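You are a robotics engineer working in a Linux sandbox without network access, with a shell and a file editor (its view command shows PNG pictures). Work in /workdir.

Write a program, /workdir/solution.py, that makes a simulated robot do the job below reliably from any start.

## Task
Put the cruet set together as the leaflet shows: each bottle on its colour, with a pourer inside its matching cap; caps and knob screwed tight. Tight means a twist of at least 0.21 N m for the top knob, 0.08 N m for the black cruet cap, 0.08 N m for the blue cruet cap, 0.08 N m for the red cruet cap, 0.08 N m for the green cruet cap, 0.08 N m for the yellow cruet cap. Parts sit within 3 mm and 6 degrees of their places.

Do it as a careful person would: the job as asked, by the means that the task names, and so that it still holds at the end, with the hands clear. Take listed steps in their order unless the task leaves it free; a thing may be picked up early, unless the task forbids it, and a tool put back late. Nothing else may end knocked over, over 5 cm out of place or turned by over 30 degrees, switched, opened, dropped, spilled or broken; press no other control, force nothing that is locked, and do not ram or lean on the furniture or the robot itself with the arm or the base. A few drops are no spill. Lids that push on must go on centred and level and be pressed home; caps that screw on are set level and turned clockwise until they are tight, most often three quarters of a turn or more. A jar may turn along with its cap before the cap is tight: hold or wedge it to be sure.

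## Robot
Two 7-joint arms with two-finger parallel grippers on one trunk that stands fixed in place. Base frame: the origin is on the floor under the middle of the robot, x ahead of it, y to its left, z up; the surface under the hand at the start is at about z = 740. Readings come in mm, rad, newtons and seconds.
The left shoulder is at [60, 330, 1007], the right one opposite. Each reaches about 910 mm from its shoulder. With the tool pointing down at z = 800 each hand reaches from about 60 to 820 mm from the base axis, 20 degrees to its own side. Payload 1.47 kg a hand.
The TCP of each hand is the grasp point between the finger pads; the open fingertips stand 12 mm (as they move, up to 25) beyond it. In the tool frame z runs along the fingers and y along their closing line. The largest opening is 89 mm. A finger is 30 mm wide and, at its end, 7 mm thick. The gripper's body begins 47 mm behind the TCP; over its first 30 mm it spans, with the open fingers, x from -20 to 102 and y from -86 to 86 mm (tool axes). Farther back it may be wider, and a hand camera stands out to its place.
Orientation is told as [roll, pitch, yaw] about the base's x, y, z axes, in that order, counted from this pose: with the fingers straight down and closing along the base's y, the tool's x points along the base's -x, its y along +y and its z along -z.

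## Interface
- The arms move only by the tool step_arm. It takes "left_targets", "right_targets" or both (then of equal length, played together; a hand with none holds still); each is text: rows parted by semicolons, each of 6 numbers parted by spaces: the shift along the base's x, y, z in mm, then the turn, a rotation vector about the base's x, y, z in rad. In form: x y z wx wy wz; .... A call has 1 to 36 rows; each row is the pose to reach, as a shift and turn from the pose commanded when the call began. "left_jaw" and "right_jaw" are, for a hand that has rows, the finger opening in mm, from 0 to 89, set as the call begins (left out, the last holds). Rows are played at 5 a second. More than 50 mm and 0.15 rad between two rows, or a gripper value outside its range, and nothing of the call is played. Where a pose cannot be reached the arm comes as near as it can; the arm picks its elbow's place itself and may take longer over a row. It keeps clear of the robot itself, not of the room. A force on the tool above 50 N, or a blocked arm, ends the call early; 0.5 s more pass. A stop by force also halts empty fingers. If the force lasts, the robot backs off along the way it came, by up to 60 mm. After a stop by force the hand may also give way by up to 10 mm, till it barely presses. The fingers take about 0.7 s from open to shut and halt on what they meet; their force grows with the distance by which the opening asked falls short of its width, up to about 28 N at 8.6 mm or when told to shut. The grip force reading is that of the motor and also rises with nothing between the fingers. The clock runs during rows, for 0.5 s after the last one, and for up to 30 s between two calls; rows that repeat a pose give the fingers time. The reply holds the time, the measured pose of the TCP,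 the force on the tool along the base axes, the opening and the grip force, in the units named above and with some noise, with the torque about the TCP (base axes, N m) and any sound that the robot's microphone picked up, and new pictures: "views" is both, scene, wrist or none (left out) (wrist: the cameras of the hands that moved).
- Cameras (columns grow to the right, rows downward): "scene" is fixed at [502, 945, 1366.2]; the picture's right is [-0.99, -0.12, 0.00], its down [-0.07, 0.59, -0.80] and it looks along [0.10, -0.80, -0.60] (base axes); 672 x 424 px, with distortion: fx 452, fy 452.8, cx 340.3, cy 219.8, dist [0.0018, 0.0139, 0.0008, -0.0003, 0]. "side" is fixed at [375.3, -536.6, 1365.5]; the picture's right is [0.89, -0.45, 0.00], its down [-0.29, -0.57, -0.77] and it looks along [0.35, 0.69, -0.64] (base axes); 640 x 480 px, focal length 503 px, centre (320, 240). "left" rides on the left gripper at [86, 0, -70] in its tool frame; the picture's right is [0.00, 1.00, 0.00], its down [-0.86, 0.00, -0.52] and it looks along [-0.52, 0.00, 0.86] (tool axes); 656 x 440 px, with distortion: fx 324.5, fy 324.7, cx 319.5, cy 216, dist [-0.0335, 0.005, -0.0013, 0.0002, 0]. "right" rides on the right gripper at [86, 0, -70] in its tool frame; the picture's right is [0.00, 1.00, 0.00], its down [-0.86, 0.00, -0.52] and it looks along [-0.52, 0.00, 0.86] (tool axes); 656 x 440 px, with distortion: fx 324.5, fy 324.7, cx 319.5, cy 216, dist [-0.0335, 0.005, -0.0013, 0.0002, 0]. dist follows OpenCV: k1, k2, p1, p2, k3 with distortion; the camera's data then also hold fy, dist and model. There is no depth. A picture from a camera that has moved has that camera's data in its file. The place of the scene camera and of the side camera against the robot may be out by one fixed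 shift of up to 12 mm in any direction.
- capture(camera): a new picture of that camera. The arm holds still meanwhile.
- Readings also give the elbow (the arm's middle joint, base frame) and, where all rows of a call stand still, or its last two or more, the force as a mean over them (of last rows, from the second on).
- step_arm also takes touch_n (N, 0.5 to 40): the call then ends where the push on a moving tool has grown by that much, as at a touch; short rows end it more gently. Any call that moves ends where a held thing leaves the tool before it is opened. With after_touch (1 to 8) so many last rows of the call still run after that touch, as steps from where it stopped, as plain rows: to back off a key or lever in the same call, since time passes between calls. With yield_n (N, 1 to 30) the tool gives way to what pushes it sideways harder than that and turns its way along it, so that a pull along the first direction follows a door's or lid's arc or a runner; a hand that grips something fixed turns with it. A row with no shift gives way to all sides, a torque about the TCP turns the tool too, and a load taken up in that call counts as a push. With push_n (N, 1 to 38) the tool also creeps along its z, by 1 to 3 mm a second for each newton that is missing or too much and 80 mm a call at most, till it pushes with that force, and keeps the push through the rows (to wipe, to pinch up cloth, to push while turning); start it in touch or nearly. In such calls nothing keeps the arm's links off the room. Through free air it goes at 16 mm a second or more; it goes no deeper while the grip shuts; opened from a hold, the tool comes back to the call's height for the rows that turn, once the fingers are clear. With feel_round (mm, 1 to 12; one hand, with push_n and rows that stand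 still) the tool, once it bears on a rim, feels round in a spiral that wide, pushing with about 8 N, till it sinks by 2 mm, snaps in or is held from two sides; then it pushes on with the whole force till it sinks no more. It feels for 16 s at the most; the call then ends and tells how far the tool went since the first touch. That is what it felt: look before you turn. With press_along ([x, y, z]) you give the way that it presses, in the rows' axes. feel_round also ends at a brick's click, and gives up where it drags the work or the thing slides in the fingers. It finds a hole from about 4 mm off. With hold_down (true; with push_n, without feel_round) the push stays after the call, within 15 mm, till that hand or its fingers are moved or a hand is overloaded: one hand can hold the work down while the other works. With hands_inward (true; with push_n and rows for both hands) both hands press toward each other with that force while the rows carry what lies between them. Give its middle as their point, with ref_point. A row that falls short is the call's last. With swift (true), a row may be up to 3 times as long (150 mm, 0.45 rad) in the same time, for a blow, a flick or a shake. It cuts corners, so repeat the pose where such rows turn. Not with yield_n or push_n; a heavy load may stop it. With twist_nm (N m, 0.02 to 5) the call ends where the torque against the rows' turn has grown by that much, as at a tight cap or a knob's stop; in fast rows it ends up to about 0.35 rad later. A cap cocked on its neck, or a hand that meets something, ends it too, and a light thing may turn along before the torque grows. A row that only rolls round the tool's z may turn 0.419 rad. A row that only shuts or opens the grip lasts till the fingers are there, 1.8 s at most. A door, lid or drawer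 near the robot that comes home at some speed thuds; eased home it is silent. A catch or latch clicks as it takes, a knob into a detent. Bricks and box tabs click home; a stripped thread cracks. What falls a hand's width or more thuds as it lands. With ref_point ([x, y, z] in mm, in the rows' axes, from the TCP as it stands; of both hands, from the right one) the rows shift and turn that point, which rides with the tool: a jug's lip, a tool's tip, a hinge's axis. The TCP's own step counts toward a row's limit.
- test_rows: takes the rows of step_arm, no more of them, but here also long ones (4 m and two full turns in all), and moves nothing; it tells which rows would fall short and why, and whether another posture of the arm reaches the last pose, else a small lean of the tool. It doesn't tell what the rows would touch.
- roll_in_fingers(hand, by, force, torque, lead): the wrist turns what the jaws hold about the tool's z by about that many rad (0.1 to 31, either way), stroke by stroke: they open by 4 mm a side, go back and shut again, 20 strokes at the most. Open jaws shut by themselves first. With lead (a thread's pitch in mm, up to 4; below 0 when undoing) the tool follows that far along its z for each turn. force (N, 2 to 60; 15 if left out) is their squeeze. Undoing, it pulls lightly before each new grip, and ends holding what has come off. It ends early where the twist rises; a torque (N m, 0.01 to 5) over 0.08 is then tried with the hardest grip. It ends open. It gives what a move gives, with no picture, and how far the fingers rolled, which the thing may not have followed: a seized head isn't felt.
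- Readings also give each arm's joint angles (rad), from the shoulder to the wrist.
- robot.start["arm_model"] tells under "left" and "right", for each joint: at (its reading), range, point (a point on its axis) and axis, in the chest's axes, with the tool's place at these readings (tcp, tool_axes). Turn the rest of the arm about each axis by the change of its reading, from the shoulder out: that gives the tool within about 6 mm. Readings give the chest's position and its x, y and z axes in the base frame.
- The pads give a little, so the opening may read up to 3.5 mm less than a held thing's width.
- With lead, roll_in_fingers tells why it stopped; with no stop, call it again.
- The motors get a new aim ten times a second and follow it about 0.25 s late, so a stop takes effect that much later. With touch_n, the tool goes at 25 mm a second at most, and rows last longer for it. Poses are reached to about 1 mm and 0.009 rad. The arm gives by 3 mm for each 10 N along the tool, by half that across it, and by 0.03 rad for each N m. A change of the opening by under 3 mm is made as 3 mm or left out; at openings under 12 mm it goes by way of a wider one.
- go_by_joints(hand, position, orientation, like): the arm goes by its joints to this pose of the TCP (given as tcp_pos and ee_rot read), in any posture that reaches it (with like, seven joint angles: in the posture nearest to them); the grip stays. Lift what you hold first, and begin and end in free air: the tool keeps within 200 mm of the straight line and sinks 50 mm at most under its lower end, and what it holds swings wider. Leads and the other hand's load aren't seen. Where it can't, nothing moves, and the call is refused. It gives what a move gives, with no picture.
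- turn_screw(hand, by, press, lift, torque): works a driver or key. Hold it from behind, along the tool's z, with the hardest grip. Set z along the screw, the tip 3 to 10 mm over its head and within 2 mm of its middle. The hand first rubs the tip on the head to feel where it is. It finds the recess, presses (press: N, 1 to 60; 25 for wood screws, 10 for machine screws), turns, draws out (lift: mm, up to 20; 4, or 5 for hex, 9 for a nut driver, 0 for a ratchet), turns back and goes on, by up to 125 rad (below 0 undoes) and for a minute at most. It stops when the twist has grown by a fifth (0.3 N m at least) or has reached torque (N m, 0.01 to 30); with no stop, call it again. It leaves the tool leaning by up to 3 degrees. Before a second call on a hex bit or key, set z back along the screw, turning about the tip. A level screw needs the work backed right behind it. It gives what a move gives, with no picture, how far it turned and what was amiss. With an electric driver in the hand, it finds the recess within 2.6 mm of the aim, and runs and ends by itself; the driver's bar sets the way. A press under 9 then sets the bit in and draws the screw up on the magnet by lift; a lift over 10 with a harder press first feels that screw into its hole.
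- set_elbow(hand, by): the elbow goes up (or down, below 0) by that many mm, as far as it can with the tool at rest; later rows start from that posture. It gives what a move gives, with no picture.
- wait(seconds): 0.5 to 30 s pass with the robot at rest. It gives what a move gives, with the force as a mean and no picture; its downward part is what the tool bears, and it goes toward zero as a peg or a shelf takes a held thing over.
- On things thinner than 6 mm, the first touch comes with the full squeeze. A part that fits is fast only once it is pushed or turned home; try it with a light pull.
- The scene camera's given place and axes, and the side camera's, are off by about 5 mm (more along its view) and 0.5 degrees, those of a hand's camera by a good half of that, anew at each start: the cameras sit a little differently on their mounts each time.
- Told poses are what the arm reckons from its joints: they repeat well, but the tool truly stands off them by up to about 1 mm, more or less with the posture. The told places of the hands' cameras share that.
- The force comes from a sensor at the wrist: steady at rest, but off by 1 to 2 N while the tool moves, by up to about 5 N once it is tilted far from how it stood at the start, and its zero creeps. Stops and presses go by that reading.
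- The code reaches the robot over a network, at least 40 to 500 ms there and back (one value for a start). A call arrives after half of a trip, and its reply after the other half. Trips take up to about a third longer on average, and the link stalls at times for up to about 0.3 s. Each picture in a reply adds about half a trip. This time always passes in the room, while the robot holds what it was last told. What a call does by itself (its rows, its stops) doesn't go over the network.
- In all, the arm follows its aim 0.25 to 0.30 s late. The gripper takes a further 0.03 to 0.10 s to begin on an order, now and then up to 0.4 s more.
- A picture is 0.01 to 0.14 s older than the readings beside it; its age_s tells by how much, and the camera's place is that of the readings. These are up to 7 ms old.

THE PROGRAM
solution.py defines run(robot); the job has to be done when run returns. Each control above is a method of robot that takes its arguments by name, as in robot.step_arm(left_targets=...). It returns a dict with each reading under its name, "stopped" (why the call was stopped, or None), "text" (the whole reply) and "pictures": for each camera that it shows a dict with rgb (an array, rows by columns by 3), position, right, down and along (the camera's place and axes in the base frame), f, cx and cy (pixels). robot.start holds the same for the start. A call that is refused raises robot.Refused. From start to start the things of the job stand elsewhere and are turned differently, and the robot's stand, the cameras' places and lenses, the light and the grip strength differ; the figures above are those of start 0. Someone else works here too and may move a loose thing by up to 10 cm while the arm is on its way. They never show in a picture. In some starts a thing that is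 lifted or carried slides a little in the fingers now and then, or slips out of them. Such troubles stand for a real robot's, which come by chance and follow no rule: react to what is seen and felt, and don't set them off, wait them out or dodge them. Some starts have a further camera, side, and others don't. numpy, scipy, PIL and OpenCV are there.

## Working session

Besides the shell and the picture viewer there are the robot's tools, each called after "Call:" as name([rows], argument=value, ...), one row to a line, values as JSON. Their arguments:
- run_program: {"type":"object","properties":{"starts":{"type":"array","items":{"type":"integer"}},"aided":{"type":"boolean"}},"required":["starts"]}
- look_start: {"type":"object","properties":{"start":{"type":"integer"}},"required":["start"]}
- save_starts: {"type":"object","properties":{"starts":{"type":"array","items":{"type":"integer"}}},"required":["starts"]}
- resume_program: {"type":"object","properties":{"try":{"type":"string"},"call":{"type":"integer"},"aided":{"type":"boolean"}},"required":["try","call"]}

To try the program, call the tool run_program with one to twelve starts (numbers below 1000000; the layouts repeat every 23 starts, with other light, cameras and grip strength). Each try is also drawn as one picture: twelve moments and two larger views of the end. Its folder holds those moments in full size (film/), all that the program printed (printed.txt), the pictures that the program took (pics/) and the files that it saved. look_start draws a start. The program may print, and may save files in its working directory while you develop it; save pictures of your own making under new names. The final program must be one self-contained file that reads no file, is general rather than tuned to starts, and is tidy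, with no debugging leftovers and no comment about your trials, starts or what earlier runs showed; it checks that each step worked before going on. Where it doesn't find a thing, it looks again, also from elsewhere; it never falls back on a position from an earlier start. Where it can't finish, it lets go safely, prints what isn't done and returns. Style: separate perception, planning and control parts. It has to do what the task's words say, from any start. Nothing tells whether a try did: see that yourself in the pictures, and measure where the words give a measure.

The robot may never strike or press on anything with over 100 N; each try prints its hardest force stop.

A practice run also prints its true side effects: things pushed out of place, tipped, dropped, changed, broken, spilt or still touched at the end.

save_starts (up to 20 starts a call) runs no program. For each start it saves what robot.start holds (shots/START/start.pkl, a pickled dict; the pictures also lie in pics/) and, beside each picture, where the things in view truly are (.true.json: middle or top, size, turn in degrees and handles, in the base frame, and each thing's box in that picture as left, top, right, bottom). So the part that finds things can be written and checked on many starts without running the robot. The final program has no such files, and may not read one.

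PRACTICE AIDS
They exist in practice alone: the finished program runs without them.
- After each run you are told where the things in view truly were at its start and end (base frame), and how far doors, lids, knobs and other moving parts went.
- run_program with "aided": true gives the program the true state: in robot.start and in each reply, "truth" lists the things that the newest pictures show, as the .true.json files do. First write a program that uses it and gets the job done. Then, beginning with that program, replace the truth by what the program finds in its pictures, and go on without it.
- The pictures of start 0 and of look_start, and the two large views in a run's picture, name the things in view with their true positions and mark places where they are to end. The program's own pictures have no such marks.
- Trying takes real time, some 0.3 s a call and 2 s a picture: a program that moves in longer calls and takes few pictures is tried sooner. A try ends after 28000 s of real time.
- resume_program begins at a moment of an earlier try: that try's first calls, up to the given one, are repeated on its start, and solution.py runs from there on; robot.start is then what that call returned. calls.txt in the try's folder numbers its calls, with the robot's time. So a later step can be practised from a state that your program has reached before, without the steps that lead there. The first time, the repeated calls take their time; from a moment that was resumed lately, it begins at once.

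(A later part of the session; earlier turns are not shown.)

```bash
cd /workdir && cat src/50_arm.py src/55_skills.py
```

```text
# --------------------------------------------------------------------------------------------
# Control: one arm
# --------------------------------------------------------------------------------------------

class Arm(Reach):
    """Drives one arm and keeps its latest readings; load is the Grasp of what it carries."""
    ZERO_AXES = np.diag([-1.0, 1.0, -1.0])

    def __init__(self, robot, side):
        super().__init__(side)
        self.robot, self.camera, self.load = robot, Camera(), None
        self.read(robot.start)
        self.aim = self.pose
        place = np.array([330, 520 * np.sign(self.shoulder[1]), 970])
        self.parked = Pose(place, hand_axes(self.outward(place)))

    def read(self, reply):
        names = "tcp_pos", "ee_rot", "force", "wrist_torque", "joint angles", "elbow"
        position, angles, self.force, self.torque, self.joints, elbow = (np.array(reply[f"{self.side}_{name}"], float) for name in names)
        self.pose = Pose(position, Rotation.from_euler("xyz", angles).as_matrix() @ self.ZERO_AXES)
        self.opening, self.squeeze, self.elbow_height = reply[f"{self.side}_width"], reply[f"{self.side}_grip_force"], elbow[2]

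    def rows(self, poses):
        steps = [(*(pose.origin - self.aim.origin), *self.aim.turn_to(pose)) for pose in poses]
        return {f"{self.side}_targets": "; ".join(" ".join(f"{value:.4f}" for value in step) for step in steps)}

    def play(self, poses, jaw=None, **stops):
        """Goes through poses, one in each row. Returns whether one of the stops asked for ended it."""
        jaws = {} if jaw is None else {f"{self.side}_jaw": float(np.clip(jaw, 0, 89))}
        for first in range(0, len(poses), 36):
            batch = poses[first:first + 36]
            reply = self.robot.step_arm(**self.rows(batch), **jaws, **stops)
            self.read(reply)
            trouble = reply["stopped"] or ("out of reach" in reply["text"] and "a pose is out of reach")
            self.aim = self.part_way(batch[-1]) if "row's line" in reply["text"] else self.pose if trouble else batch[-1]
            self.check_load()
            if stops and reply["stopped"]:
                return True
            if trouble:
                raise Setback(f"{self.side} arm: {trouble.split(';')[0]}")
        return False

    def part_way(self, goal):
        """The pose on the way to a goal that is nearest to where the hand is."""
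        way = goal.origin - self.aim.origin
        share = (self.pose.origin - self.aim.origin) @ way / (way @ way + 1e-9)
        return self.aim.moved(share * way, share * self.aim.turn_to(goal))

    def check_load(self):
        if self.load and abs(self.opening - self.load.width) > 3.5:
            name = self.load.part.name
            self.load = replace(self.load, width=self.opening) if self.opening > 5 and self.squeeze > 8 else None
            raise Setback(f"the {name} slipped")

    def settle(self):
        """In free air: corrects the reckoning of the commanded pose a little by the measured one."""
        self.aim = self.aim.moved(0.2 * (self.pose.origin - self.aim.origin), 0.2 * self.aim.turn_to(self.pose))

    def glide(self, goal, step=35, swing=0.13, rest=1, **options):
        """Goes straight to a pose, by a step and a swing a row. Returns whether a stop ended it."""
        return self.play(self.line(self.aim, goal, step, swing) + [goal] * rest, **options)

    def grip(self, opening):
        self.play([self.aim], jaw=opening)

    def travel(self, goal, relief, opening=None):
        """Goes up and across, to end high above a goal."""
        way = self.route(self.aim, goal, self.load, relief)
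        rise = self.line(self.aim, way[0], 25) + way[:1] if way[0].origin[2] > self.aim.origin[2] + 1 else []
        if rise and opening is not None:
            self.play(rise[:-1])
            rise = []
        self.play(rise + way[1:] + way[-1:], jaw=opening)
        self.settle()

    def can_visit(self, stops, relief):
        """Whether the arm can travel to each of these poses in turn, with the load given beside it, and right itself."""
        last = stops[-1][0].origin
        upright = hand_axes(self.outward(last), 25 * DEG if apart(last, self.shoulder) > 640 else 0)
        keys = [self.aim]
        for goal, load in [*stops, (Pose(at_height(last - 80 * level(self.outward(last)), CRUISE), upright), None)]:
            way = self.route(keys[-1], goal, load, relief)
            keys += [way[i] for i in np.unique(np.linspace(0, len(way) - 1, 10).round().astype(int))] + [goal]
        try:
            return "fall short" not in self.robot.test_rows(**self.rows(keys[1:]))["text"]
        except self.robot.Refused:
            return False

    def raise_elbow(self):
        """The elbow sinks to one side over many moves; this brings it back up, where the planning expects it."""
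        sunk = self.elbow(self.wrist(self.pose).origin)[2] - self.elbow_height
        if sunk > 15:
            self.read(self.robot.set_elbow(hand=self.side, by=float(sunk)))
            self.settle()

    @property
    def wound_up(self):
        return abs(self.joints[2]) > 1.0 or abs(self.joints[4]) > 1.5

    def home(self):
        """Parks in the posture from which all joints can turn equally far both ways."""
        angles = Rotation.from_matrix(self.parked.axes @ self.ZERO_AXES).as_euler("xyz")
        self.read(self.robot.go_by_joints(hand=self.side, position=self.parked.origin.tolist(), orientation=angles.tolist(),
                                          like=[-0.3, -0.5, -0.3, 2.5, -0.1, 1.1, 0.1]))
        self.aim = self.pose

    def park(self, relief):
        if apart(self.pose.origin, self.parked.origin) > 10:
            self.travel(self.parked, relief)
        if self.wound_up:
            self.home()

    def look(self):
        picture = self.robot.capture(camera=self.side)["pictures"][self.side]
        return View(picture, self.pose.origin, self.pose.axes, self.opening, self.camera)


# --------------------------------------------------------------------------------------------
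# Control: taking, inserting and screwing
# --------------------------------------------------------------------------------------------

def approach(arm, goal):
    """Goes straight to a pose, ready to stop at a touch, and slowly at the end so as to meet it closely."""
    way = goal.origin - arm.aim.origin
    close = goal.moved(-way * 6 / max(6, norm(way)))
    touched = arm.play(arm.line(arm.aim, close, 35) + arm.line(close, goal, 1.3), touch_n=4)
    if touched and norm(arm.pose.origin - goal.origin) > 2.5:
        raise Setback(f"the {arm.side} hand met something")


def lower(arm, goal, slow_from, near):
    """Lowers the hand to a little below a goal, or till it touches; returns how far above the goal it ended.

    A touch that is not near the goal counts only if a harder push gets no further.
    """
    if arm.aim.origin[2] > goal.origin[2] + slow_from and arm.glide(goal.raised(slow_from), rest=0, touch_n=4):
        return arm.pose.origin[2] - goal.origin[2]
    height = np.inf
    for force in (2.5, 5, 6, 6):
        touched = arm.glide(goal.raised(-4), 1.3, touch_n=force)
        before, height = height, arm.pose.origin[2] - goal.origin[2]
        if not touched or height < near or height > before - 1.5:
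            break
    return height


def clasp(arm, width):
    arm.grip(0)
    if abs(arm.opening - width) > 2.5:
        raise Setback(f"the {arm.side} hand shut to {arm.opening:.0f} mm instead of {width:.0f} mm")


def pick(arm, grasp, relief):
    arm.travel(grasp.pose, relief, grasp.opening)
    approach(arm, grasp.pose)
    clasp(arm, grasp.width)
    miss = grasp.pose.to_own(arm.pose.origin) * [1, 0, 1]
    arm.load = replace(grasp, pose=grasp.pose.moved(grasp.pose.axes @ miss))
    arm.glide(arm.aim.raised(25), 8, rest=0)


def let_go(arm, gap):
    """Takes the push off the load and opens the fingers; returns the load as it then lies."""
    if arm.force[2] > 2:
        arm.glide(arm.aim.raised(arm.force[2] / 2), 1)
    part, arm.load = arm.load.at(arm.pose), None
    arm.grip(arm.opening + 2 * gap)
    return part


def set_down(arm, pose, relief):
    """Lowers the load till it touches; returns it as it then lies."""
    arm.travel(pose, relief)
    height = lower(arm, pose, 16, 3)
    if height > 15:
        raise Setback(f"the {arm.load.part.name} met something")
    return let_go(arm, 6).raised(-height)


def withdraw(arm):
    """Draws the load a little way up; returns whether it came, and goes back if it is caught."""
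    start = arm.aim
    caught = arm.glide(start.raised(10), 2, touch_n=3.5) and arm.force[2] < -3
    if caught:
        arm.glide(start, 2)
    return not caught


class Screwing:
    """Turns a knob or a cap clockwise in strokes; each begins at a pose and sweeps an angle."""
    PRESS = 2.5  # how far the hand aims below the part, to push it lightly

    def __init__(self, arm, shape, begin, sweep):
        self.arm, self.begin, self.sweep = arm, begin, sweep
        self.pitch, self.tight, self.enough = THREADS[shape]
        self.width = STANDING_GRIP[shape][1]
        self.idle = 0.0

    @property
    def turned(self):
        return self.arm.twist(self.begin) - self.arm.twist(self.arm.aim)

    @property
    def torque(self):
        return self.arm.torque[2] - self.idle

    def pose(self, angle, press):
        return self.begin.moved(-UP * (press + self.pitch * angle / (2 * np.pi)), -UP * angle)

    def take(self):
        self.arm.glide(self.begin, swing=0.38)
        self.idle = self.arm.torque[2]
        clasp(self.arm, self.width)
        self.arm.glide(self.pose(0, self.PRESS), rest=0)

    def leave(self):
        end = self.pose(self.turned, 0)
        self.arm.glide(end, rest=0, jaw=self.width + 7)
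        self.begin = replace(self.begin, origin=end.origin)

    def run_down(self, turns, torque):
        """Turns briskly till the part resists with a torque, by so many turns at most."""
        for _ in range(int(np.ceil(turns * 2 * np.pi / self.sweep))):
            self.take()
            seated = self.arm.glide(self.pose(self.sweep, self.PRESS), swing=0.25, rest=0, twist_nm=torque)
            self.leave()
            if seated:
                return

    def tighten(self, strokes):
        """Turns slowly, and then bit by bit, up to the torque aimed at; returns whether the part is tight."""
        for _ in range(strokes):
            self.take()
            self.arm.glide(self.pose(self.sweep, self.PRESS), swing=0.05, twist_nm=0.4 * self.enough)
            borne = self.torque
            while borne < self.enough and self.turned < self.sweep - 0.01:
                self.arm.glide(self.pose(min(self.sweep, self.turned + 0.06), self.PRESS))
                borne = max(borne, self.torque)
            self.leave()
            LOG('BORNE', borne)
            if borne >= 1.25 * self.tight:
                return True
        return False


def touch_top(arm, part):
    """Feels with shut fingers how far the top of a part is above where it belongs."""
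    goal = grip_pose(part, part.shape.height, 0, arm.aim.axes, 0.9)
    arm.glide(goal.raised(14), 7)
    arm.grip(0)
    arm.glide(goal.raised(-4), 1.3, touch_n=2)
    proud = arm.pose.origin[2] - goal.origin[2]
    arm.glide(goal.raised(20), rest=0)
    LOG('PROUD', proud)
    return proud
```

```bash
cd /workdir && cat src/60_job.py
```

```text
# --------------------------------------------------------------------------------------------
# The job: looking
# --------------------------------------------------------------------------------------------

# Where each camera goes to see the whole table (x, y, the hand's lean in degrees), and how these
# places are shifted from one survey to the next.
SURVEY = {"left": [(470, 600, 36), (670, 600, 33), (670, 380, 33), (670, 160, 33), (470, 160, 36), (470, 380, 36)],
          "right": [(470, -240, 36), (690, -240, 33), (690, -110, 33), (670, 20, 33), (470, 20, 36), (470, -110, 36)]}
SURVEY_SHIFTS = [(0, 0, 0), (-30, -60, 0), (15, 60, 0)]


class Lookout:
    """Moves the cameras about and keeps the bench up to date."""

    def __init__(self, robot):
        self.robot, self.bench = robot, Bench()
        self.arms = {side: Arm(robot, side) for side in ("left", "right")}
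        self.left, self.right = self.arms.values()
        self.finger_views = []
        self.survey_shifts = cycle(SURVEY_SHIFTS)

    def use(self, side):
        """An arm, with the other one out of its way."""
        self.arms["left" if side == "right" else "right"].park(self.bench.relief())
        return self.arms[side]

    def look_from(self, arm, pose, opening=None):
        arm.travel(pose, self.bench.relief(), opening)
        if arm.aim.origin[2] > pose.origin[2] + 5 and arm.glide(pose, touch_n=4):
            raise Setback(f"the {arm.side} hand met something")
        return arm.look()

    def calibrate_cameras(self):
        finger_views = []
        for arm in self.arms.values():
            arm.home()
        for arm in self.arms.values():
            arm.glide(Pose(np.array([380, arm.shoulder[1], 930]), hand_axes(0.0, 25 * DEG)), jaw=0)
            views = [arm.look()]
            arm.grip(89)
            views.append(arm.look())
            find_fingers(arm.camera, views)
            calibrate(views)
            arm.camera.tint = table_tint(views[0])
            finger_views += views
        self.finger_views = finger_views

    def sweep(self):
        """Views of the whole table."""
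        shift, views = next(self.survey_shifts), []
        for side in ("right", "left"):
            arm = self.use(side)
            for x, y, lean in SURVEY[side]:
                eye = np.array([x, y, TABLE + 315]) + shift
                axes = hand_axes(arm.outward(eye), lean * DEG)
                views.append(self.look_from(arm, Pose(eye - axes @ EYE, axes), 89))
        return views

    def survey(self):
        """Finds the stand and the loose parts anew; returns whether it found all."""
        bench, views = self.bench, self.sweep()
        if not bench.mats:
            mats = find_mats(views)
            if len(mats) < 2:
                raise Setback("the mats were not found")
            *bench.mats, bench.leaflet = calibrate(self.finger_views, views, [*mats, find_leaflet(views, mats)])
        stand = find_stand(views, stand_with(tuple(bench.fitted)))
        if not stand:
            raise Setback("the stand was not found")
        bench.stand = replace(stand, shape=STAND)
        wanted = [part.kind for part in KIT[len(bench.fitted):]]
        bench.loose = [upmost(part) for part in Finder(views, [stand, bench.leaflet], bench.mats, work_area(bench.mats)).find(wanted)]
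        LOG('SURVEY', brief(stand), len(wanted), len(bench.loose), *map(brief, bench.loose))
        return len(bench.loose) == len(wanted)

    def see_stand(self, view, others=()):
        """Takes the stand's place from a view."""
        bench = self.bench
        stand = track(bench.assembly(), [view], [*bench.loose, *others])
        if stand.score < 0.35:
            LOG('LOST', brief(stand))
            raise Setback("the stand is not where it was")
        bench.stand = replace(stand, shape=STAND)
        bench.stand = refine(bench.stand, [view], SLIDE_AND_TURN, [*bench.things(bench.stand), *others], (3, 2, 2))
        LOG('STAND', brief(stand), brief(bench.stand))

    def look_at_stand(self, step=KIT[0], twist=0):
        """A view with the left camera over a seat on the stand; the twist is in degrees."""
        arm, place = self.left, self.bench.on_stand(step).origin
        axes = hand_axes(arm.outward(place) + twist * DEG)
        view = self.look_from(arm, Pose(at_height(place, CRUISE) - axes @ [35, 0, 0], axes), 89)
        self.see_stand(view)
        return view

    def inspect(self, part, grasp):
        """Finds a loose part anew, from close by, with the hand that is to take it."""
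        arm, bench = self.use(grasp.side), self.bench
        poses = viewpoints(arm, part, grasp.pose, bench.things(part), bench.relief(), 2 if stands(part) else 3)
        seen = find_again(part, [self.look_from(arm, pose, 89) for pose in poses], bench.things(part), bench.mats)
        LOG('INSPECT', brief(part), '->', brief(seen)); near(self.robot, part)
        if not seen:
            raise Setback(f"the {part.name} is not where it was")
        bench.loose[bench.loose.index(part)] = seen
        return seen

    def see_load(self, view):
        """Takes the height of the left hand's load in its fingers, and the stand's place, from a view."""
        arm = self.left
        held = arm.load.at(arm.pose)
        arm.load = replace(arm.load, part=find_in_hand(held, view), pose=arm.pose)
        LOG('INHAND', arm.load.part.origin[2] - held.origin[2], brief(held)); near(self.robot, held)
        self.see_stand(view, [arm.load.part])

    def is_seated(self, step):
        """Whether a part of the kit is in its seat. A pourer hardly shows there, so it is felt for."""
        bench = self.bench
        self.use("left")
        for twist in (0, 70, -70):
            view = self.look_at_stand(step, twist)
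            seat, rise = bench.on_stand(step), 6 if step.shape is KNOB else 0
            if step.shape is POURER:
                return abs(touch_top(self.left, seat)) < 2
            seen = refine(seat.raised(rise), [view], (2, 2, 4, 0, 0, 0.1), bench.things(), (6, 4, 3, 2))
            if step.shape is GUARD:
                seen = find_guard_turn(seat, view, bench.things())
            LOG('CHECK', step.name, seen.origin - seat.origin, '%.2f' % presence(seen, view, bench.things())); near(self.robot, seat)
            if (presence(seen, view, bench.things()) > (0.45 if step.shape is GUARD else 0.25)
                    and apart(seen.origin, seat.origin) < 3 and abs(seen.origin[2] - seat.origin[2]) < (10 if step.shape in THREADS else 4)):
                return True
        return False


# --------------------------------------------------------------------------------------------
# The job: fetching
# --------------------------------------------------------------------------------------------

class Fetcher(Lookout):
    """Moves loose things about."""

    def choose(self, part, at_hand=None, keep_off=None):
        """The best grasp of a part that an arm can carry out, with a pose to let go at; that is None if it can go to its seat."""
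        bench, relief = self.bench, self.bench.relief(part)
        if stands(part) and keep_off is None:
            for grasp in grasps(self.left, part, relief, straight=True)[:12]:
                if self.use("left").can_visit([(grasp.pose, None)], bench.relief()):
                    return grasp, None
        spots = free_spots(bench.relief(part, keep_off=keep_off), bench.mats)
        for grasp, release in transfers(part, relief, spots, at_hand)[:60]:
            if self.use(grasp.side).can_visit([(grasp.pose, None), (release, grasp)], relief):
                return grasp, release
        return None, None

    def take(self, part, keep_off=None):
        """Looks closely at a part and picks it up. Returns it as it then is: in the left hand, or set down in a better way.

        Returns None if it cannot be taken.
        """
        bench = self.bench
        for arm in self.arms.values():
            if arm.wound_up:
                arm.park(bench.relief())
        grasp, _ = self.choose(part, None, keep_off)
        if grasp:
            part = self.inspect(part, grasp)
            self.arms[grasp.side].raise_elbow()
            grasp, release = self.choose(part, grasp.side, keep_off)
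        if not grasp:
            return None
        arm = self.arms[grasp.side]
        LOG('GRASP', arm.side, '%.1f' % grasp.merit, grasp.opening, arm.coordinates(grasp.pose), arm.coordinates(release) if release else 'final')
        pick(arm, grasp, bench.relief())
        bench.loose.remove(part)
        if release:
            part = upmost(set_down(arm, release, bench.relief()))
            bench.loose.append(part)
        return part

    def make_room(self, place):
        """Moves one of the loose parts round a place away from it."""
        for part in sorted(self.bench.loose, key=lambda part: apart(part.middle, place) - part.shape.radius):
            if 10 < apart(part.middle, place) < 150 + part.shape.radius and self.take(part, keep_off=place):
                return
        raise Setback("there is no room for the hand")

    def fetch(self, step):
        """Gets a part for this step into the left hand, upright."""
        for _ in range(7):
            parts = [part for part in self.bench.loose if part.kind == step.kind]
            if not parts:
                raise Setback(f"the {step.name} was not found")
            parts.sort(key=lambda part: 300 * part.tilt + apart(part.origin, self.left.shoulder))
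            if not any(map(self.take, parts)):
                self.make_room(parts[0].middle)
            if self.left.load:
                return
        raise Setback(f"the {step.name} could not be stood up")

    def put_aside(self, arm):
        """Sets a load down at a free spot, or else where it was taken from."""
        relief = self.bench.relief(keep_off=self.bench.stand.origin)
        for spot in free_spots(relief, self.bench.mats):
            for _, pose in set_downs(arm, arm.load, [spot], relief)[:3]:
                if arm.can_visit([(pose, arm.load)], relief):
                    set_down(arm, pose, relief)
                    return
        lower(arm, arm.aim.raised(TABLE - arm.load.at(arm.aim).skin()[:, 2].min()), 16, 3)
        let_go(arm, 6)

    def clear_hands(self):
        """Lets go of everything and parks both hands."""
        for arm in sorted(self.arms.values(), key=lambda arm: not arm.load):
            if arm.load and withdraw(arm):
                self.put_aside(arm)
            arm.load = None
            if arm.squeeze > 5:
                arm.grip(arm.opening + 8)
            arm.park(self.bench.relief())

    def draw_up_stand(self):
        """Brings the stand to where both hands can work on it, by its rod or by its knob."""
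        bench = self.bench
        self.look_at_stand()
        if bench.work_spot is None or apart(bench.work_spot, bench.stand.origin) > 45:
            bench.work_spot = work_spot(bench.relief(bench.stand, *bench.fitted), bench.mats)
            LOG('SPOT', bench.work_spot)
            if apart(bench.work_spot, bench.stand.origin) > 30:
                arm, handle = self.use("left"), bench.on_stand(KIT[3]) if bench.fitted else bench.stand
                station, width = STANDING_GRIP[handle.shape]
                pose = grip_pose(handle, station, width, hand_axes(arm.outward(handle.origin)))
                pick(arm, Grasp("left", bench.assembly(), pose, width, 44), bench.relief())
                stand = set_down(arm, arm.load.pose_for(bench.work_spot, pose.axes), bench.relief(bench.stand, *bench.fitted))
                bench.stand = resting(STAND, stand.origin, TABLE, stand.heading)
                self.look_at_stand()


# --------------------------------------------------------------------------------------------
# The job: the leaflet's steps
# --------------------------------------------------------------------------------------------

class Assembler(Fetcher):
    """Goes through the leaflet's steps, looking before each and checking it afterwards."""
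    SETBACKS_A_TASK, SETBACKS_IN_ALL = 6, 24

    def __init__(self, robot):
        super().__init__(robot)
        self.tightened, self.setbacks = [], 0

    def set_up_stand(self):
        bench = self.bench
        self.draw_up_stand()
        views = [self.look_at_stand(twist=twist) for twist in (45, 135, -45, -135)]
        bench.stand, = calibrate(self.finger_views, views, [bench.stand], bench.loose)
        LOG('CAL', brief(bench.stand), self.left.camera.shift, self.left.camera.turn * 1000)

    def aim_at_seat(self, step):
        """Looks at the load and at its seat; returns the pose that puts the one in the other."""
        arm, bench = self.left, self.bench
        goal = seating(arm, arm.load, bench.on_stand(step), bench.relief())
        beside = goal.moved(-45 * goal.axes[:, 0] + (WAY_IN[step.shape][0] + 20) * UP)
        view = self.look_from(arm, arm.above(beside, arm.load, bench.relief()))
        self.see_load(view)
        seat = bench.on_stand(step)
        if step.shape in (POURER, CAP):
            below = KIT[KIT.index(step) - 5]
            neck = refine(bench.on_stand(below), [view], SLIDE, [arm.load.part, *bench.things(below)], (6, 4, 3, 2))
            LOG('NECK', (neck.origin - seat.origin)[:2], neck.score)
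            if apart(neck.origin, seat.origin) < 3:
                seat = replace(seat, origin=at_height(neck.origin, seat.origin[2]))
        return seating(arm, arm.load, seat, bench.relief())

    def off_seat(self, step):
        """How far the load is from its seat."""
        return self.left.load.at(self.left.pose).origin - self.bench.on_stand(step).origin

    def insert(self, step):
        """Lowers the load into its seat. If it stops on a rim, it aims anew and then also feels round for the hole."""
        arm, (entry, inside, rest) = self.left, WAY_IN[step.shape]
        for attempt in range(3):
            goal = self.aim_at_seat(step).raised(rest)
            arm.travel(goal, self.bench.relief())
            if abs(lower(arm, goal, entry - rest + 7, 1.5)) > 2.5:
                self.see_load(arm.look())
            if attempt and inside < self.off_seat(step)[2] < entry + 4:
                arm.play([arm.aim] * 3, feel_round=4, push_n=6)
                lower(arm, arm.aim.raised(rest - self.off_seat(step)[2]), entry, 1.5)
                self.see_load(arm.look())
            off = self.off_seat(step)
            if (off[2] < inside and norm(off[:2]) < 5) or not withdraw(arm):
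                return
        raise Setback(f"the {step.name} did not go in")

    def fit(self, step):
        arm, bench = self.left, self.bench
        LOG('==== FIT', step.name)
        if not (self.setbacks and self.is_seated(step)):
            self.fetch(step)
            self.insert(step)
            part = let_go(arm, 4)
            if step.shape in THREADS:
                begin = grip_pose(part, *STANDING_GRIP[step.shape], hand_axes(arm.outward(part.origin) + 2.3))
                Screwing(arm, step.shape, begin, 4.6).run_down(1 if step.shape is KNOB else 2.1, 0.06)
            if not self.is_seated(step):
                raise Setback(f"the {step.name} is not in its seat")
        bench.fitted.append(step)

    def align_guard(self):
        """Turns the guard till its rings are right over the stand's."""
        arm, bench, step = self.use("left"), self.bench, KIT[1]
        for _ in range(4):
            view = self.look_at_stand()
            seat = bench.on_stand(step)
            guard = find_guard_turn(seat, view, bench.things(step))
            error = wrap(guard.heading - seat.heading, SLOT_ANGLE)
            LOG('GUARD', '%.1f' % (error / DEG), brief(guard)); near(self.robot, guard); near(self.robot, bench.stand)
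            if abs(error) < 1.2 * DEG:
                return
            pose = ring_grip(arm, guard, bench.relief(step))
            arm.travel(pose, bench.relief(), RING_WIDTH + 10)
            approach(arm, pose)
            clasp(arm, RING_WIDTH)
            arm.play([pose.moved(turn=-UP * angle, about=seat.origin) for angle in np.linspace(0, error, 8)])
            arm.grip(RING_WIDTH + 10)
        raise Setback("the guard's rings are not over the stand's")

    def hold_stand(self):
        """Presses the stand down with the right hand."""
        bench = self.bench
        for _ in range(3):
            pose = pressing(self.right, bench.stand, bench.relief())
            if self.right.clearance(pose.raised(2), 0, bench.relief()) < 0:
                self.make_room(pose.to_base(-80 * UP))
        arm = self.use("right")
        arm.travel(pose, bench.relief(), 0)
        approach(arm, pose.raised(6))
        if not arm.glide(pose.raised(-6), 1, touch_n=3):
            raise Setback("the right hand missed the stand")
        arm.glide(arm.aim.raised(-4), 1)

    def check_tight(self, part, screwing, strokes):
        if not screwing.tighten(strokes):
            raise Setback(f"the {part.name} did not get tight")
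        if abs(touch_top(self.left, part)) > 2:
            raise Setback(f"the {part.name} is not screwed home")

    def tighten_knob(self):
        LOG('==== TIGHTEN knob')
        arm, bench = self.left, self.bench
        self.draw_up_stand()
        self.hold_stand()
        self.look_at_stand()
        knob = bench.on_stand(KIT[3])
        begin = grip_pose(knob.raised(4), *STANDING_GRIP[KNOB], hand_axes(arm.outward(knob.origin) + 2.3))
        arm.travel(begin, bench.relief(), 42)
        approach(arm, begin)
        screwing = Screwing(arm, KNOB, begin, 4.6)
        screwing.run_down(8, 0.09)
        self.check_tight(knob, screwing, 3)
        self.clear_hands()

    def turn_stand(self, angle):
        """Turns the stand clockwise by its knob, lifted just enough to be free of the table."""
        arm, bench = self.left, self.bench
        knob = bench.on_stand(KIT[3])
        begin = grip_pose(knob, *STANDING_GRIP[KNOB], hand_axes(arm.outward(knob.origin) + angle / 2))
        arm.travel(begin, bench.relief(), 42)
        approach(arm, begin)
        clasp(arm, STANDING_GRIP[KNOB][1])
        arm.glide(begin.raised(4.5), 2)
        arm.glide(begin.moved(4.5 * UP, -UP * angle), swing=0.1, twist_nm=0.2)
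        arm.glide(Pose(begin.origin, arm.aim.axes), 2)
        arm.grip(42)
        bench.stand = bench.stand.moved(turn=UP * begin.turn_to(arm.pose))

    def present_cap(self):
        """Turns the stand till a bottle with a loose cap faces the right hand; returns that cap."""
        for _ in range(5):
            self.draw_up_stand()
            ahead = {step: (self.bench.stand.heading + heading_of(-step.origin) - HOLD_HEADING + 0.2) % (2 * np.pi) - 0.2
                     for step in KIT if step.shape is CAP and step not in self.tightened}
            step = min(ahead, key=ahead.get)
            LOG('AHEAD', ahead[step])
            if ahead[step] < 0.2:
                return step
            self.turn_stand(min(ahead[step], 3))
        raise Setback("the stand did not turn")

    def tighten_cap(self):
        LOG('==== TIGHTEN cap')
        left, right, bench, step = self.left, self.right, self.bench, self.present_cap()
        cap = bench.on_stand(step)
        hold = holding(replace(cap, origin=at_height(cap.origin, bench.stand.middle[2])))
        ready = hold.moved(-70 * level(HOLD_HEADING))
        if norm(right.pose.origin - ready.origin) > 30:
            self.use("right").travel(ready, bench.relief(), 60)
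        approach(right, ready)
        approach(right, hold)
        clasp(right, 41)
        axes = hand_axes(HOLD_HEADING)
        view = self.look_from(left, Pose(at_height(cap.origin, CRUISE) - axes @ [20, 0, 0], axes), 42)
        seen = refine(cap, [view], SLIDE, bench.things(step), (8, 6, 4, 3, 2))
        LOG('CAP', seen.origin - cap.origin, seen.score); near(self.robot, cap)
        begin = grip_pose(seen, *STANDING_GRIP[CAP], hand_axes(HOLD_HEADING + 45 * DEG))
        left.glide(replace(begin, origin=at_height(begin.origin, CRUISE)))
        approach(left, begin)
        self.check_tight(seen, Screwing(left, CAP, begin, 90 * DEG), 14)
        self.tightened.append(step)
        right.grip(60)
        right.glide(ready, 15)

    def tasks(self):
        """What is to be done, in order: a description and the method for it."""
        yield "set the stand up", self.set_up_stand
        for step in KIT:
            yield f"fit the {step.name}", partial(self.fit, step)
            if step.shape is KNOB:
                yield "tighten the knob", self.tighten_knob
            if step.shape in (GUARD, KNOB):
                yield "align the guard", self.align_guard
        for _ in COLOURS:
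            yield "tighten a cap", self.tighten_cap

    def get_bearings(self):
        if not self.finger_views:
            self.calibrate_cameras()
        if self.setbacks:
            self.clear_hands()
        if not self.survey() and not self.setbacks:
            self.survey()

    def run(self):
        """Does the tasks; after a setback it lets go, looks over the table and takes the task up again."""
        tasks, total = RESTORE(self, list(self.tasks())), 0
        while tasks and self.setbacks < self.SETBACKS_A_TASK and total < self.SETBACKS_IN_ALL:
            try:
                if self.setbacks or not self.bench.stand:
                    self.get_bearings()
                SAVE(self, len(tasks))
                tasks[0][1]()
                tasks, self.setbacks = tasks[1:], 0
            except (Setback, self.robot.Refused) as setback:
                print(f"Setback on trying to {tasks[0][0]}: {setback}")
                self.setbacks, total = self.setbacks + 1, total + 1
        for _ in range(3):
            with suppress(Setback, self.robot.Refused):
                self.clear_hands()
                break
        print("Not done: " + "; ".join(name for name, _ in tasks) if tasks else "The cruet set is assembled.")


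def run(robot):
    Assembler(robot).run()
```

```bash
cd /workdir && dev/sm.py '022*'; cat dev/tail.py; cat dev/lg.py; cat dev/res.sh dev/mk.sh
```

```text
022_start0 S19/19 |81 guard h G-0.9 |156 Tknob B0.38 G-1.0 |228 blueB !!240 the blue bottle slipped S15/15 |267 blueB C(3.1 -0.9 2.3 -0.18) C(2.3 1.6 2.2 -0.14) C(-0.0 -0.7 -1.9 -0.26) |371 yellowB e |456 P h !!480 left arm: stopped in row 1 (left hand): the force on the tool passed its limit at 58 N (th S9/9 |506 P !!510 left arm: stopped in row 1 (left hand): the force on the tool passed its limit at 60 N (th S9/9 |542 P I(none) !!551 the pourer is not where it was S8/8 |577 P P-4.20 e R !!612 the pourer slipped S8/8 |639 P P-4.10 I(4 t73 0.43) L |728 P I(1 t73 0.44) R I(1 t73 0.44) R h !!788 left arm: stopped in row 1 (left hand): the force on the tool passed its limit at 57 N (th S6/6 |814 P !!818 left arm: stopped in row 1 (left hand): the force on the tool passed its limit at 58 N (th S6/6 |844 P !!848 left arm: stopped in row 1 (left hand): the force on the tool passed its limit at 57 N (th S6/6 |874 P P-4.10 !!880 there is no room for the hand S6/6 |907 P !!909 the stand is not where it was S5/6 |935 P !!937 the stand is not where it was !!938 fit the pourer; fit the blue cap; fit the red cap; fit the green cap; fit the yellow cap;  END 938 2039 cpu 267

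022_start1 S19/19 |58 short h C(0.1 -0.3 -0.1 0.36) |81 guard e h G-2.7 G-0.1 |114 long h h h C(-0.0 -0.1 0.7 0.28) |170 Tknob B0.42 G-0.4 |248 blueB I(7 t90 0.70) L I(0 t90 0.71) R I(none) !!290 the blue bottle is not where it was S15/15 |316 blueB C(2.6 -1.0 3.5 -0.20) C(1.8 2.8 4.8 -0.18) C(-0.4 -3.9 6.5 -0.24) I(none) !!328 the blue bottle is not where it was S15/15 |354 blueB C(2.8 -1.2 3.1 -0.16) C(1.6 2.8 4.3 -0.18) C(-0.1 -3.9 5.5 -0.17) I(0 t0 0.29) h h h h FEEL387 |393 redB e L |468 yellowB h h h h FEEL496 |573 P I(1 t1 0.25) !!584 the left hand shut to 0 mm instead of 11 mm S8/8 |611 P P-4.00 R |658 P R h P-2.30 !!700 the pourer is not in its seat S6/7 |727 P !!731 left arm: stopped in row 1 (left hand): the force on the tool passed its limit at 57 N (th S6/7 |763 P I(1 t108 0.31) L I(2 t73 0.40) R |824 blueC I(0 t90 0.76) R I(1 t91 0.76) R h N(0.2 0.2 0.12) h h N(1.5 0.1 0.14) h FEEL889 h h N(-0.2 0.1 0.09) h !!901 the blue cap did not go in S5/5 |933 blueC C(0.6 -0.6 -0.0 0.12) C(1.0 0.5 0.8 0.07) C(-0.3 -1.1 -0.0 0.32) |939 redC h N(-1.6 0.8 0.06) h h N(-1.9 0.4 0.11) h FEEL966 h h N(-1.6 -0.7 0.12) h FEEL978 h !!982 the red cap did not go in S4/4 |1014 redC C(0.3 0.2 0.3 0.06) C(0.7 0.4 0.6 0.05) C(-0.2 -2.7 6.4 0.34) |1020 greenC h N(-0.4 1.5 0.43) |1055 yellowC e |1127 Tcap A0.76 A0.01 !!1150 the left hand shut to 12 mm instead of 31 mm S0/0 |1179 Tcap A0.01 !!1192 the left hand shut to 12 mm instead of 31 mm S0/0 |1221 Tcap A0.01 !!1234 the left hand shut to 12 mm instead of 31 mm S0/0 |1263 Tcap A0.01 !!1276 the left hand shut to 12 mm instead of 31 mm S0/0 |1305 Tcap A0.01 !!1318 the left hand shut to 12 mm instead of 31 mm S0/0 |1347 Tcap A0.01 !!1360 the left hand shut to 11 mm instead of 31 mm !!1364 tighten a cap; tighten a cap; tighten a cap; tighten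 a cap; tighten a cap END 1364 3282 cpu 319

022_start2 S19/19 !!44 the stand slipped S19/19 |92 short x x x x x x x x x x x x x h 124 thud |127 guard h G-1.1 |203 Tknob B0.40 G-1.3 G-0.2 |281 blueB h h h h FEEL308 h h h FEEL320 h !!324 the blue bottle did not go in 329 thud S15/15 |356 blueB C(2.7 -1.2 4.6 -0.12) C(2.5 3.2 1.7 -0.24) C(-0.7 -3.0 1.7 -0.20) I(0 t90 0.76) R I(5 t0 0.78) h h h h FEEL408 h h h FEEL420 h !!424 the blue bottle did not go in S15/15 |457 blueB C(2.9 -1.2 3.7 -0.14) C(2.7 3.1 2.8 -0.23) C(-0.4 -3.1 2.3 -0.22) h h h h FEEL490 h h h FEEL502 h !!506 the blue bottle did not go in S15/15 |538 blueB C(2.9 -1.1 3.7 -0.13) C(2.6 3.2 3.9 -0.22) C(-0.4 -3.2 3.7 -0.20) h h h h FEEL571 h h h FEEL583 |646 yellowB h h h h FEEL674 h h h FEEL687 h C(1.8 -1.4 0.8 0.73) |834 P I(1 t73 0.45) L |877 P I(0 t109 0.48) R I(0 t108 0.46) L I(1 t73 0.43) R |1061 greenC e h C(1.6 -1.0 3.3 0.71) |1097 yellowC h C(2.4 -0.6 1.2 0.72) |1133 blackC I(0 t90 0.56) L |1185 Tcap A0.54 A0.00 B0.15 |1221 Tcap A1.26 A-0.00 B0.16 |1252 Tcap A1.26 A0.00 B0.14 |1286 Tcap A1.26 A0.00 B0.14 |1318 Tcap A1.26 A-0.00 B0.14 !!1354 The cruet set is assembled. END 1354 2733 cpu 216

022_start3 S19/19 |58 short I(36 t90 0.75) L I(4 t0 0.80) |98 guard h G1.1 |174 Tknob B0.37 G0.9 |245 blueB h h h h FEEL272 |446 P e R h h |497 P R h N(0.2 -0.2 0.35) h |639 redC e |675 greenC I(33 t90 0.67) L |836 Tcap A0.72 A0.00 B0.14 |872 Tcap A1.26 A-0.00 B0.14 |905 Tcap A1.25 A0.00 B0.15 |938 Tcap A1.26 A0.01 B0.14 |971 Tcap A1.26 A0.01 B0.14 !!1009 The cruet set is assembled. END 1009 2096 cpu 97

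022_start5 S19/19 !!44 the stand slipped S19/19 |115 guard h G-3.2 G-0.2 |147 long e |170 knob h h |208 Tknob B0.34 G-0.3 |337 greenB e |382 blackB L h |534 P L h !!572 left arm: stopped in row 1 (left hand): the force on the tool passed its limit at 54 N (th S6/6 |598 P P1.90 |656 redC R h N(-1.3 2.1 0.15) h h N(-1.9 1.7 0.15) h FEEL700 h h N(0.2 1.5 0.01) h FEEL712 h !!716 the red cap did not go in S4/4 |748 redC C(0.9 -1.7 0.4 0.08) |839 blackC e h N(-1.8 -1.2 0.57) |875 Tcap A-0.19 B0.14 |900 Tcap A1.07 A0.00 B0.14 |935 Tcap A1.26 A0.01 !!956 the left hand shut to 11 mm instead of 31 mm S0/0 |985 Tcap A0.01 !!998 the left hand shut to 11 mm instead of 31 mm S0/0 |1027 Tcap A0.01 !!1040 the left hand shut to 11 mm instead of 31 mm S0/0 |1069 Tcap A0.01 !!1082 the left hand shut to 11 mm instead of 31 mm S0/0 |1111 Tcap A0.01 !!1124 the left hand shut to 11 mm instead of 31 mm S0/0 |1153 Tcap A0.01 !!1166 the left hand shut to 11 mm instead of 31 mm !!1170 tighten a cap; tighten a cap; tighten a cap END 1170 2377 cpu 230

022_start8 S19/19 |58 short x x x x x x x x x x x x L I(36 t90 0.69) L !!99 the left hand shut to 0 mm instead of 18 mm S19/19 |126 short C(1.2 -0.6 -1.1 0.01) C(-0.7 -0.1 0.2 0.03) C(0.7 -0.3 -0.1 0.01) I(37 t90 0.77) L |174 guard h G0.8 |250 Tknob B0.33 G0.7 |337 redB I(1 t90 0.79) L |454 blackB R e |493 P R h !!533 left arm: stopped in row 1 (left hand): the force on the tool passed its limit at 52 N (th S10/10 |560 P !!564 left arm: stopped in row 1 (left hand): the force on the tool passed its limit at 54 N (th S10/10 |590 P !!594 left arm: stopped in row 1 (left hand): the force on the tool passed its limit at 54 N (th S10/10 |620 P P-4.00 R h N(1.6 -0.2 0.32) h h N(1.3 -0.2 0.34) h h N(1.3 -0.2 0.33) h !!678 the pourer did not go in 683 thud S10/10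 |709 P !!713 left arm: stopped in row 1 (left hand): the force on the tool passed its limit at 54 N (th S10/10 |739 P !!743 left arm: stopped in row 1 (left hand): the force on the tool passed its limit at 52 N (th !!744 fit the pourer; fit the pourer; fit the pourer; fit the pourer; fit the pourer; fit the bl END 744 1480 cpu 181

# ---- dev tail ----
import pickle as _pk, time as _tm, builtins as _bi, traceback as _tb
np.set_printoptions(precision=1, suppress=True, linewidth=200)
_log = open('log.txt', 'w'); _ncall = [0]; _T = [0.0]; _TRUTH = {}; _nview = [0]
def LOG(*a): _log.write('[%d %.0f] ' % (_ncall[0], _T[0]) + ' '.join(map(str, a)) + '\n'); _log.flush()
def print(*a): LOG('PRINT', *a); _bi.print(*a)
def brief(p): return p and '%s(%.1f,%.1f,%.1f t%.0f h%.1f s%.2f)' % (p.name, *p.origin, p.tilt / DEG, p.heading / DEG, p.score)
class _Spy:
    def __init__(s, r): s.r = r; s.start = r.start; s.Refused = r.Refused; s.truth = None
    def __getattr__(s, n):
        f = getattr(s.r, n)
        def g(**k):
            try: l = f(**k)
            except s.r.Refused as e: _ncall[0] += 1; LOG('  REFUSED', n, e); raise
            _ncall[0] += 1; _T[0] = l.get('t', _T[0])
            if n == 'capture': s.truth = l.get('truth'); return l
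            extra = [x for x in l['text'].split('\n') if not x.startswith(('t:', 'left_', 'right_', 'chest')) and 'joints allow' not in x]
            extra = [x.split('; the commanded')[0].replace('the force on the tool changed by as much as was asked', 'TOUCH') for x in extra]
            for h in ('left', 'right'):
                if (h + '_targets' in k or k.get('hand') == h) and h + '_tcp_pos' in l:
                    o = ' '.join('%s=%.3g' % (a.split('_')[-1] if 'jaw' in a else a, b) for a, b in k.items() if isinstance(b, (int, float)))
                    LOG('  .', h[0], k.get(h + '_targets', '').count(';') + 1, o or '', l[h + '_tcp_pos'], l[h + '_ee_rot'], 'F', l[h + '_force'], 'T', l[h + '_wrist_torque'], 'w', l[h + '_width'], 'q', ' '.join('%.1f' % x for x in l[h + '_joint angles']), extra or '')
            if n == 'test_rows': LOG('  . test', l['text'][:300])
            return l
        return g
def truth(robot, cam='scene', show=()):
    T = {}
    for t in robot.capture(camera=cam).get('truth') or []:
        T.setdefault(t['name'], []).append(t)
        if any(k in t['name'] for k in show): LOG('   TRUTH', t['name'], t['centre'], t['yaw'], t['tilt'], t['foot_top_z'])
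    return T
def near(robot, part):
    key = {'bottle': 'banded', 'guard': 'ring guard', 'knob': 'knob'}.get(part.shape.name, part.shape.name)
    T = [t for t in getattr(robot, 'truth', None) or [] if key in t['name'] and part.colour in t['name']]
    for t in sorted(T, key=lambda t: norm(t['centre'] - part.middle))[:1]: LOG('   TRUTH', t['name'], t['centre'], t['yaw'], t['tilt'], t['foot_top_z'])
import io as _io, base64 as _b64
_IDS = {**{'s' + v.name: v for v in list(globals().values()) if isinstance(v, (Shape, Slab))}, **{'k%d' % i: p for i, p in enumerate(KIT)}}
class _P(_pk.Pickler):
    def persistent_id(s, o): return next((k for k, v in _IDS.items() if v is o), None) if isinstance(o, (Shape, Slab, Part)) else None
class _U(_pk.Unpickler):
    def persistent_load(s, k): return _IDS[k]
def _pack(v): return [_pack(x) for x in v] if isinstance(v, list) else ('PART', dict(vars(v))) if isinstance(v, Part) and v not in KIT else v
def _unpack(v): return [_unpack(x) for x in v] if isinstance(v, list) else Part(**v[1]) if isinstance(v, tuple) and v[0] == 'PART' else v
def SAVE(job, n):
    with open('state%d.pkl' % _ncall[0], 'wb') as f:
        _P(f).dump((n, _ncall[0], {k: _pack(v) for k, v in vars(job.bench).items()}, {h: vars(a.camera) for h, a in job.arms.items()}, job.tightened))
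def RESTORE(job, tasks):
    if '_STATE' not in globals(): return tasks
    n, calls, b, cams, job.tightened = _U(_io.BytesIO(_b64.b64decode(_STATE))).load(); _ncall[0] += calls
    vars(job.bench).update({k: _unpack(v) for k, v in b.items()})
    for h, c in cams.items(): vars(job.arms[h].camera).update(c)
    return tasks[-n:]
_look = Arm.look
def _look2(s):
    v = _look(s); v.n = _nview[0]; _nview[0] += 1
    d = dict(v.picture); d['rgb'] = cv2.imencode('.png', d['rgb'])[1]
    d.update(hand=s.side, tcp=v.tcp, axes=v.tool_axes, width=v.opening, truth=getattr(s.robot, 'truth', None), call=_ncall[0], cam=dict(vars(s.camera)))
    with open('views.pkl', 'ab') as f: _pk.dump(d, f)
    LOG('  . view', v.n)
    return v
Arm.look = _look2
_run = run
def run(robot):
    t0 = _tm.process_time()
    robot = _Spy(robot)
    if '_STATE' in globals(): robot.start = robot.wait(seconds=0.5)
    try: _run(robot)
    except Exception: LOG(_tb.format_exc()[-1500:]); _bi.print(_tb.format_exc()[-150:])
    LOG('END cpu %.0f' % (_tm.process_time() - t0))
#!/usr/bin/env python3
# lg.py RUN first last [q] : log lines of these calls
import sys,re,glob
a,b=int(sys.argv[2]),int(sys.argv[3])
for l in open(glob.glob(f'/workdir/runs/{sys.argv[1]}/log.txt')[0]):
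    m=re.match(r'\[(\d+) ',l)
    if m and a<=int(m.group(1))<=b:
        l=re.sub(r'^\[(\d+) \d+\] +\.? ?',r'\1 ',l.rstrip()).replace(', ',' ')
        if len(sys.argv)<5: l=re.sub(r' q( -?\d\.\d){7}','',l); l=re.sub(r'\] \[\S+ \S+ (\S+)\] F',r'] y\1 F',l)
        print(l.replace('stopped in ','').replace(' (left hand)','').replace(' (right hand)','')[:230])
#!/bin/sh
# res.sh RUN CALL : builds solution.py to resume from that saved state
cd /workdir; echo "_STATE = '$(base64 -w0 runs/$1/state$2.pkl)'" > tmp/state.py; shift; shift; dev/mk.sh tmp/state.py "$@"
#!/bin/sh
# mk.sh [extra files] : builds solution.py with the dev tail
cd /workdir; cat src/*.py "$@" dev/tail.py > solution.py; python3 -m py_compile solution.py
```

```bash
cd /workdir && dev/lg.py 022_start8 520 536; echo; dev/lg.py 022_start5 562 574
```

```text
520 l 6 touch_n=4 [353.5 -93.1 780.2] y2.222 F [0.4 -0.3 0.1] T [0.04 0.06 0.01] w 23.2
521 l 1 jaw=0 [353.5 -93.4 780.4] y2.225 F [0.2 -0.2 0.0] T [0.02 0.05 0.0] w 11.2
522 l 4  [353.6 -93.2 805.6] y2.225 F [0.2 -0.2 -0.3] T [0.03 0.06 0.01] w 11.2
523 l 10  [367.2 78.0 913.7] y2.396 F [0.4 -0.5 -0.1] T [0.07 0.08 0.02] w 11.2
524 view 100
524 INHAND 0.0 pourer(367.3,77.8,873.4 t0 h9.8 s0.56)
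524 TRUTH pourer [369.0 77.0 886.0] -65.0 0 [873.0 899.0]
524 STAND stand(417.7,102.2,740.0 t0 h-107.5 s0.64) stand(417.4,102.3,740.0 t0 h-107.5 s0.66)
524 NECK [0.3 0. ] 0.7988992978659768
525 l 5  [399.9 47.4 906.5] y2.396 F [0.3 -0.2 0.1] T [0.03 0.05 0.01] w 11.2
526 l 1 touch_n=4 [399.9 47.6 900.5] y2.388 F [0.3 -0.1 0.2] T [0.02 0.06 0.01] w 11.2
527 l 18 touch_n=2.5 [400.4 47.4 882.2] y2.388 F [0.3 -0.2 0.3] T [0.02 0.08 0.0] w 11.2 ['row 17: TOUCH']
528 l 1 jaw=19.2 [400.4 47.4 882.2] y2.388 F [0.5 -0.3 0.2] T [0.04 0.09 0.0] w 19.2
529 l 2  [399.7 47.1 930.9] y2.388 F [0.3 -0.1 0.1] T [0.01 0.07 0.0] w 19.2
530 l 4 jaw=89 [373.5 69.3 944.6] y2.448 F [0.3 -0.3 0.3] T [0.04 0.06 0.01] w 88.8
531 view 101
531 STAND stand(417.8,102.4,740.0 t0 h-107.6 s0.63) stand(417.3,102.5,740.0 t0 h-107.4 s0.68)
532 l 9  [401.5 49.3 912.1] y2.459 F [-2.5 5.9 10.8] T [0.54 -0.11 0.26] w 90.0
533 l 1 jaw=0 [416.2 52.3 935.0] y2.464 F [1.1 0.0 0.6] T [0.01 0.15 0.01] w 20.4 ['stops so far: 1 the hardest at 52 N' 'row 1: the force on the tool passed its limit at 52 N (the readings are from after the stop)']
533 PRINT Setback on trying to fit the pourer: left arm: row 1: the force on the tool passed its limit at 52 N (the readings are from after the stop)
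534 l 19  [328.6 520.0 970.6] y-2.527 F [0.4 -0.3 0.1] T [0.04 0.07 0.01] w 26.4 ['stops so far: 1 the hardest at 52 N']
535 r 13 jaw=89 [457.0 -189.0 948.3] y-2.8 F [-0.4 0.3 -0.1] T [-0.05 -0.06 -0.01] w 88.8 ['stops so far: 1 the hardest at 52 N']
536 view 102

562 l 10  [354.1 213.9 912.4] y2.709 F [1.1 0.4 0.3] T [-0.03 0.15 0.01] w 11.2
563 view 107
563 INHAND 0.0 pourer(354.2,213.5,872.6 t0 h20.2 s0.56)
563 TRUTH pourer [354.0 213.0 885.0] -5.0 1 [872.0 898.0]
563 STAND stand(401.7,252.4,740.0 t0 h-23.9 s0.66) stand(401.7,252.4,740.0 t0 h-24.2 s0.72)
563 NECK [ 0.2 -0.1] 0.7739755099431267
564 l 4  [395.9 194.1 906.4] y2.717 F [1.2 0.6 0.0] T [-0.06 0.18 0.02] w 11.2
565 l 1 touch_n=4 [394.9 195.5 900.0] y2.717 F [1.3 0.3 0.2] T [-0.02 0.2 0.02] w 11.2
566 l 18 touch_n=2.5 [395.4 195.0 882.6] y2.717 F [1.2 0.7 0.5] T [-0.03 0.19 0.01] w 11.2 ['row 15: TOUCH']
567 l 1 jaw=19.2 [395.4 195.1 882.6] y2.717 F [0.8 0.6 0.4] T [-0.06 0.12 0.01] w 19.6
568 l 2  [395.2 195.2 930.5] y2.717 F [1.3 0.4 0.1] T [-0.03 0.19 0.02] w 19.6
569 l 4 jaw=89 [363.1 208.1 944.8] y2.755 F [1.3 0.3 0.2] T [-0.02 0.19 0.02] w 88.8
570 view 108
570 STAND stand(402.2,253.0,740.0 t0 h-24.0 s0.64) stand(402.3,252.8,740.0 t0 h-24.1 s0.75)
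571 l 9  [396.4 197.8 913.3] y2.775 F [-5.2 7.3 15.7] T [0.74 0.15 0.41] w 89.9
572 l 1 jaw=0 [402.9 203.4 927.6] y2.786 F [0.8 0.8 -0.3] T [-0.07 0.11 0.03] w 52.4 ['stops so far: 1 the hardest at 54 N' 'row 1: the force on the tool passed its limit at 54 N (the readings are from after the stop)']
572 PRINT Setback on trying to fit the pourer: left arm: row 1: the force on the tool passed its limit at 54 N (the readings are from after the stop)
573 l 14  [329.3 519.3 971.2] y-2.529 F [1.5 0.5 0.6] T [-0.04 0.23 0.01] w 52.4 ['stops so far: 1 the hardest at 54 N']
574 r 13 jaw=89 [457.4 -189.3 951.9] y-2.791 F [0.1 -0.3 0.2] T [0.03 0.04 0.02] w 88.8 ['stops so far: 1 the hardest at 54 N']
```

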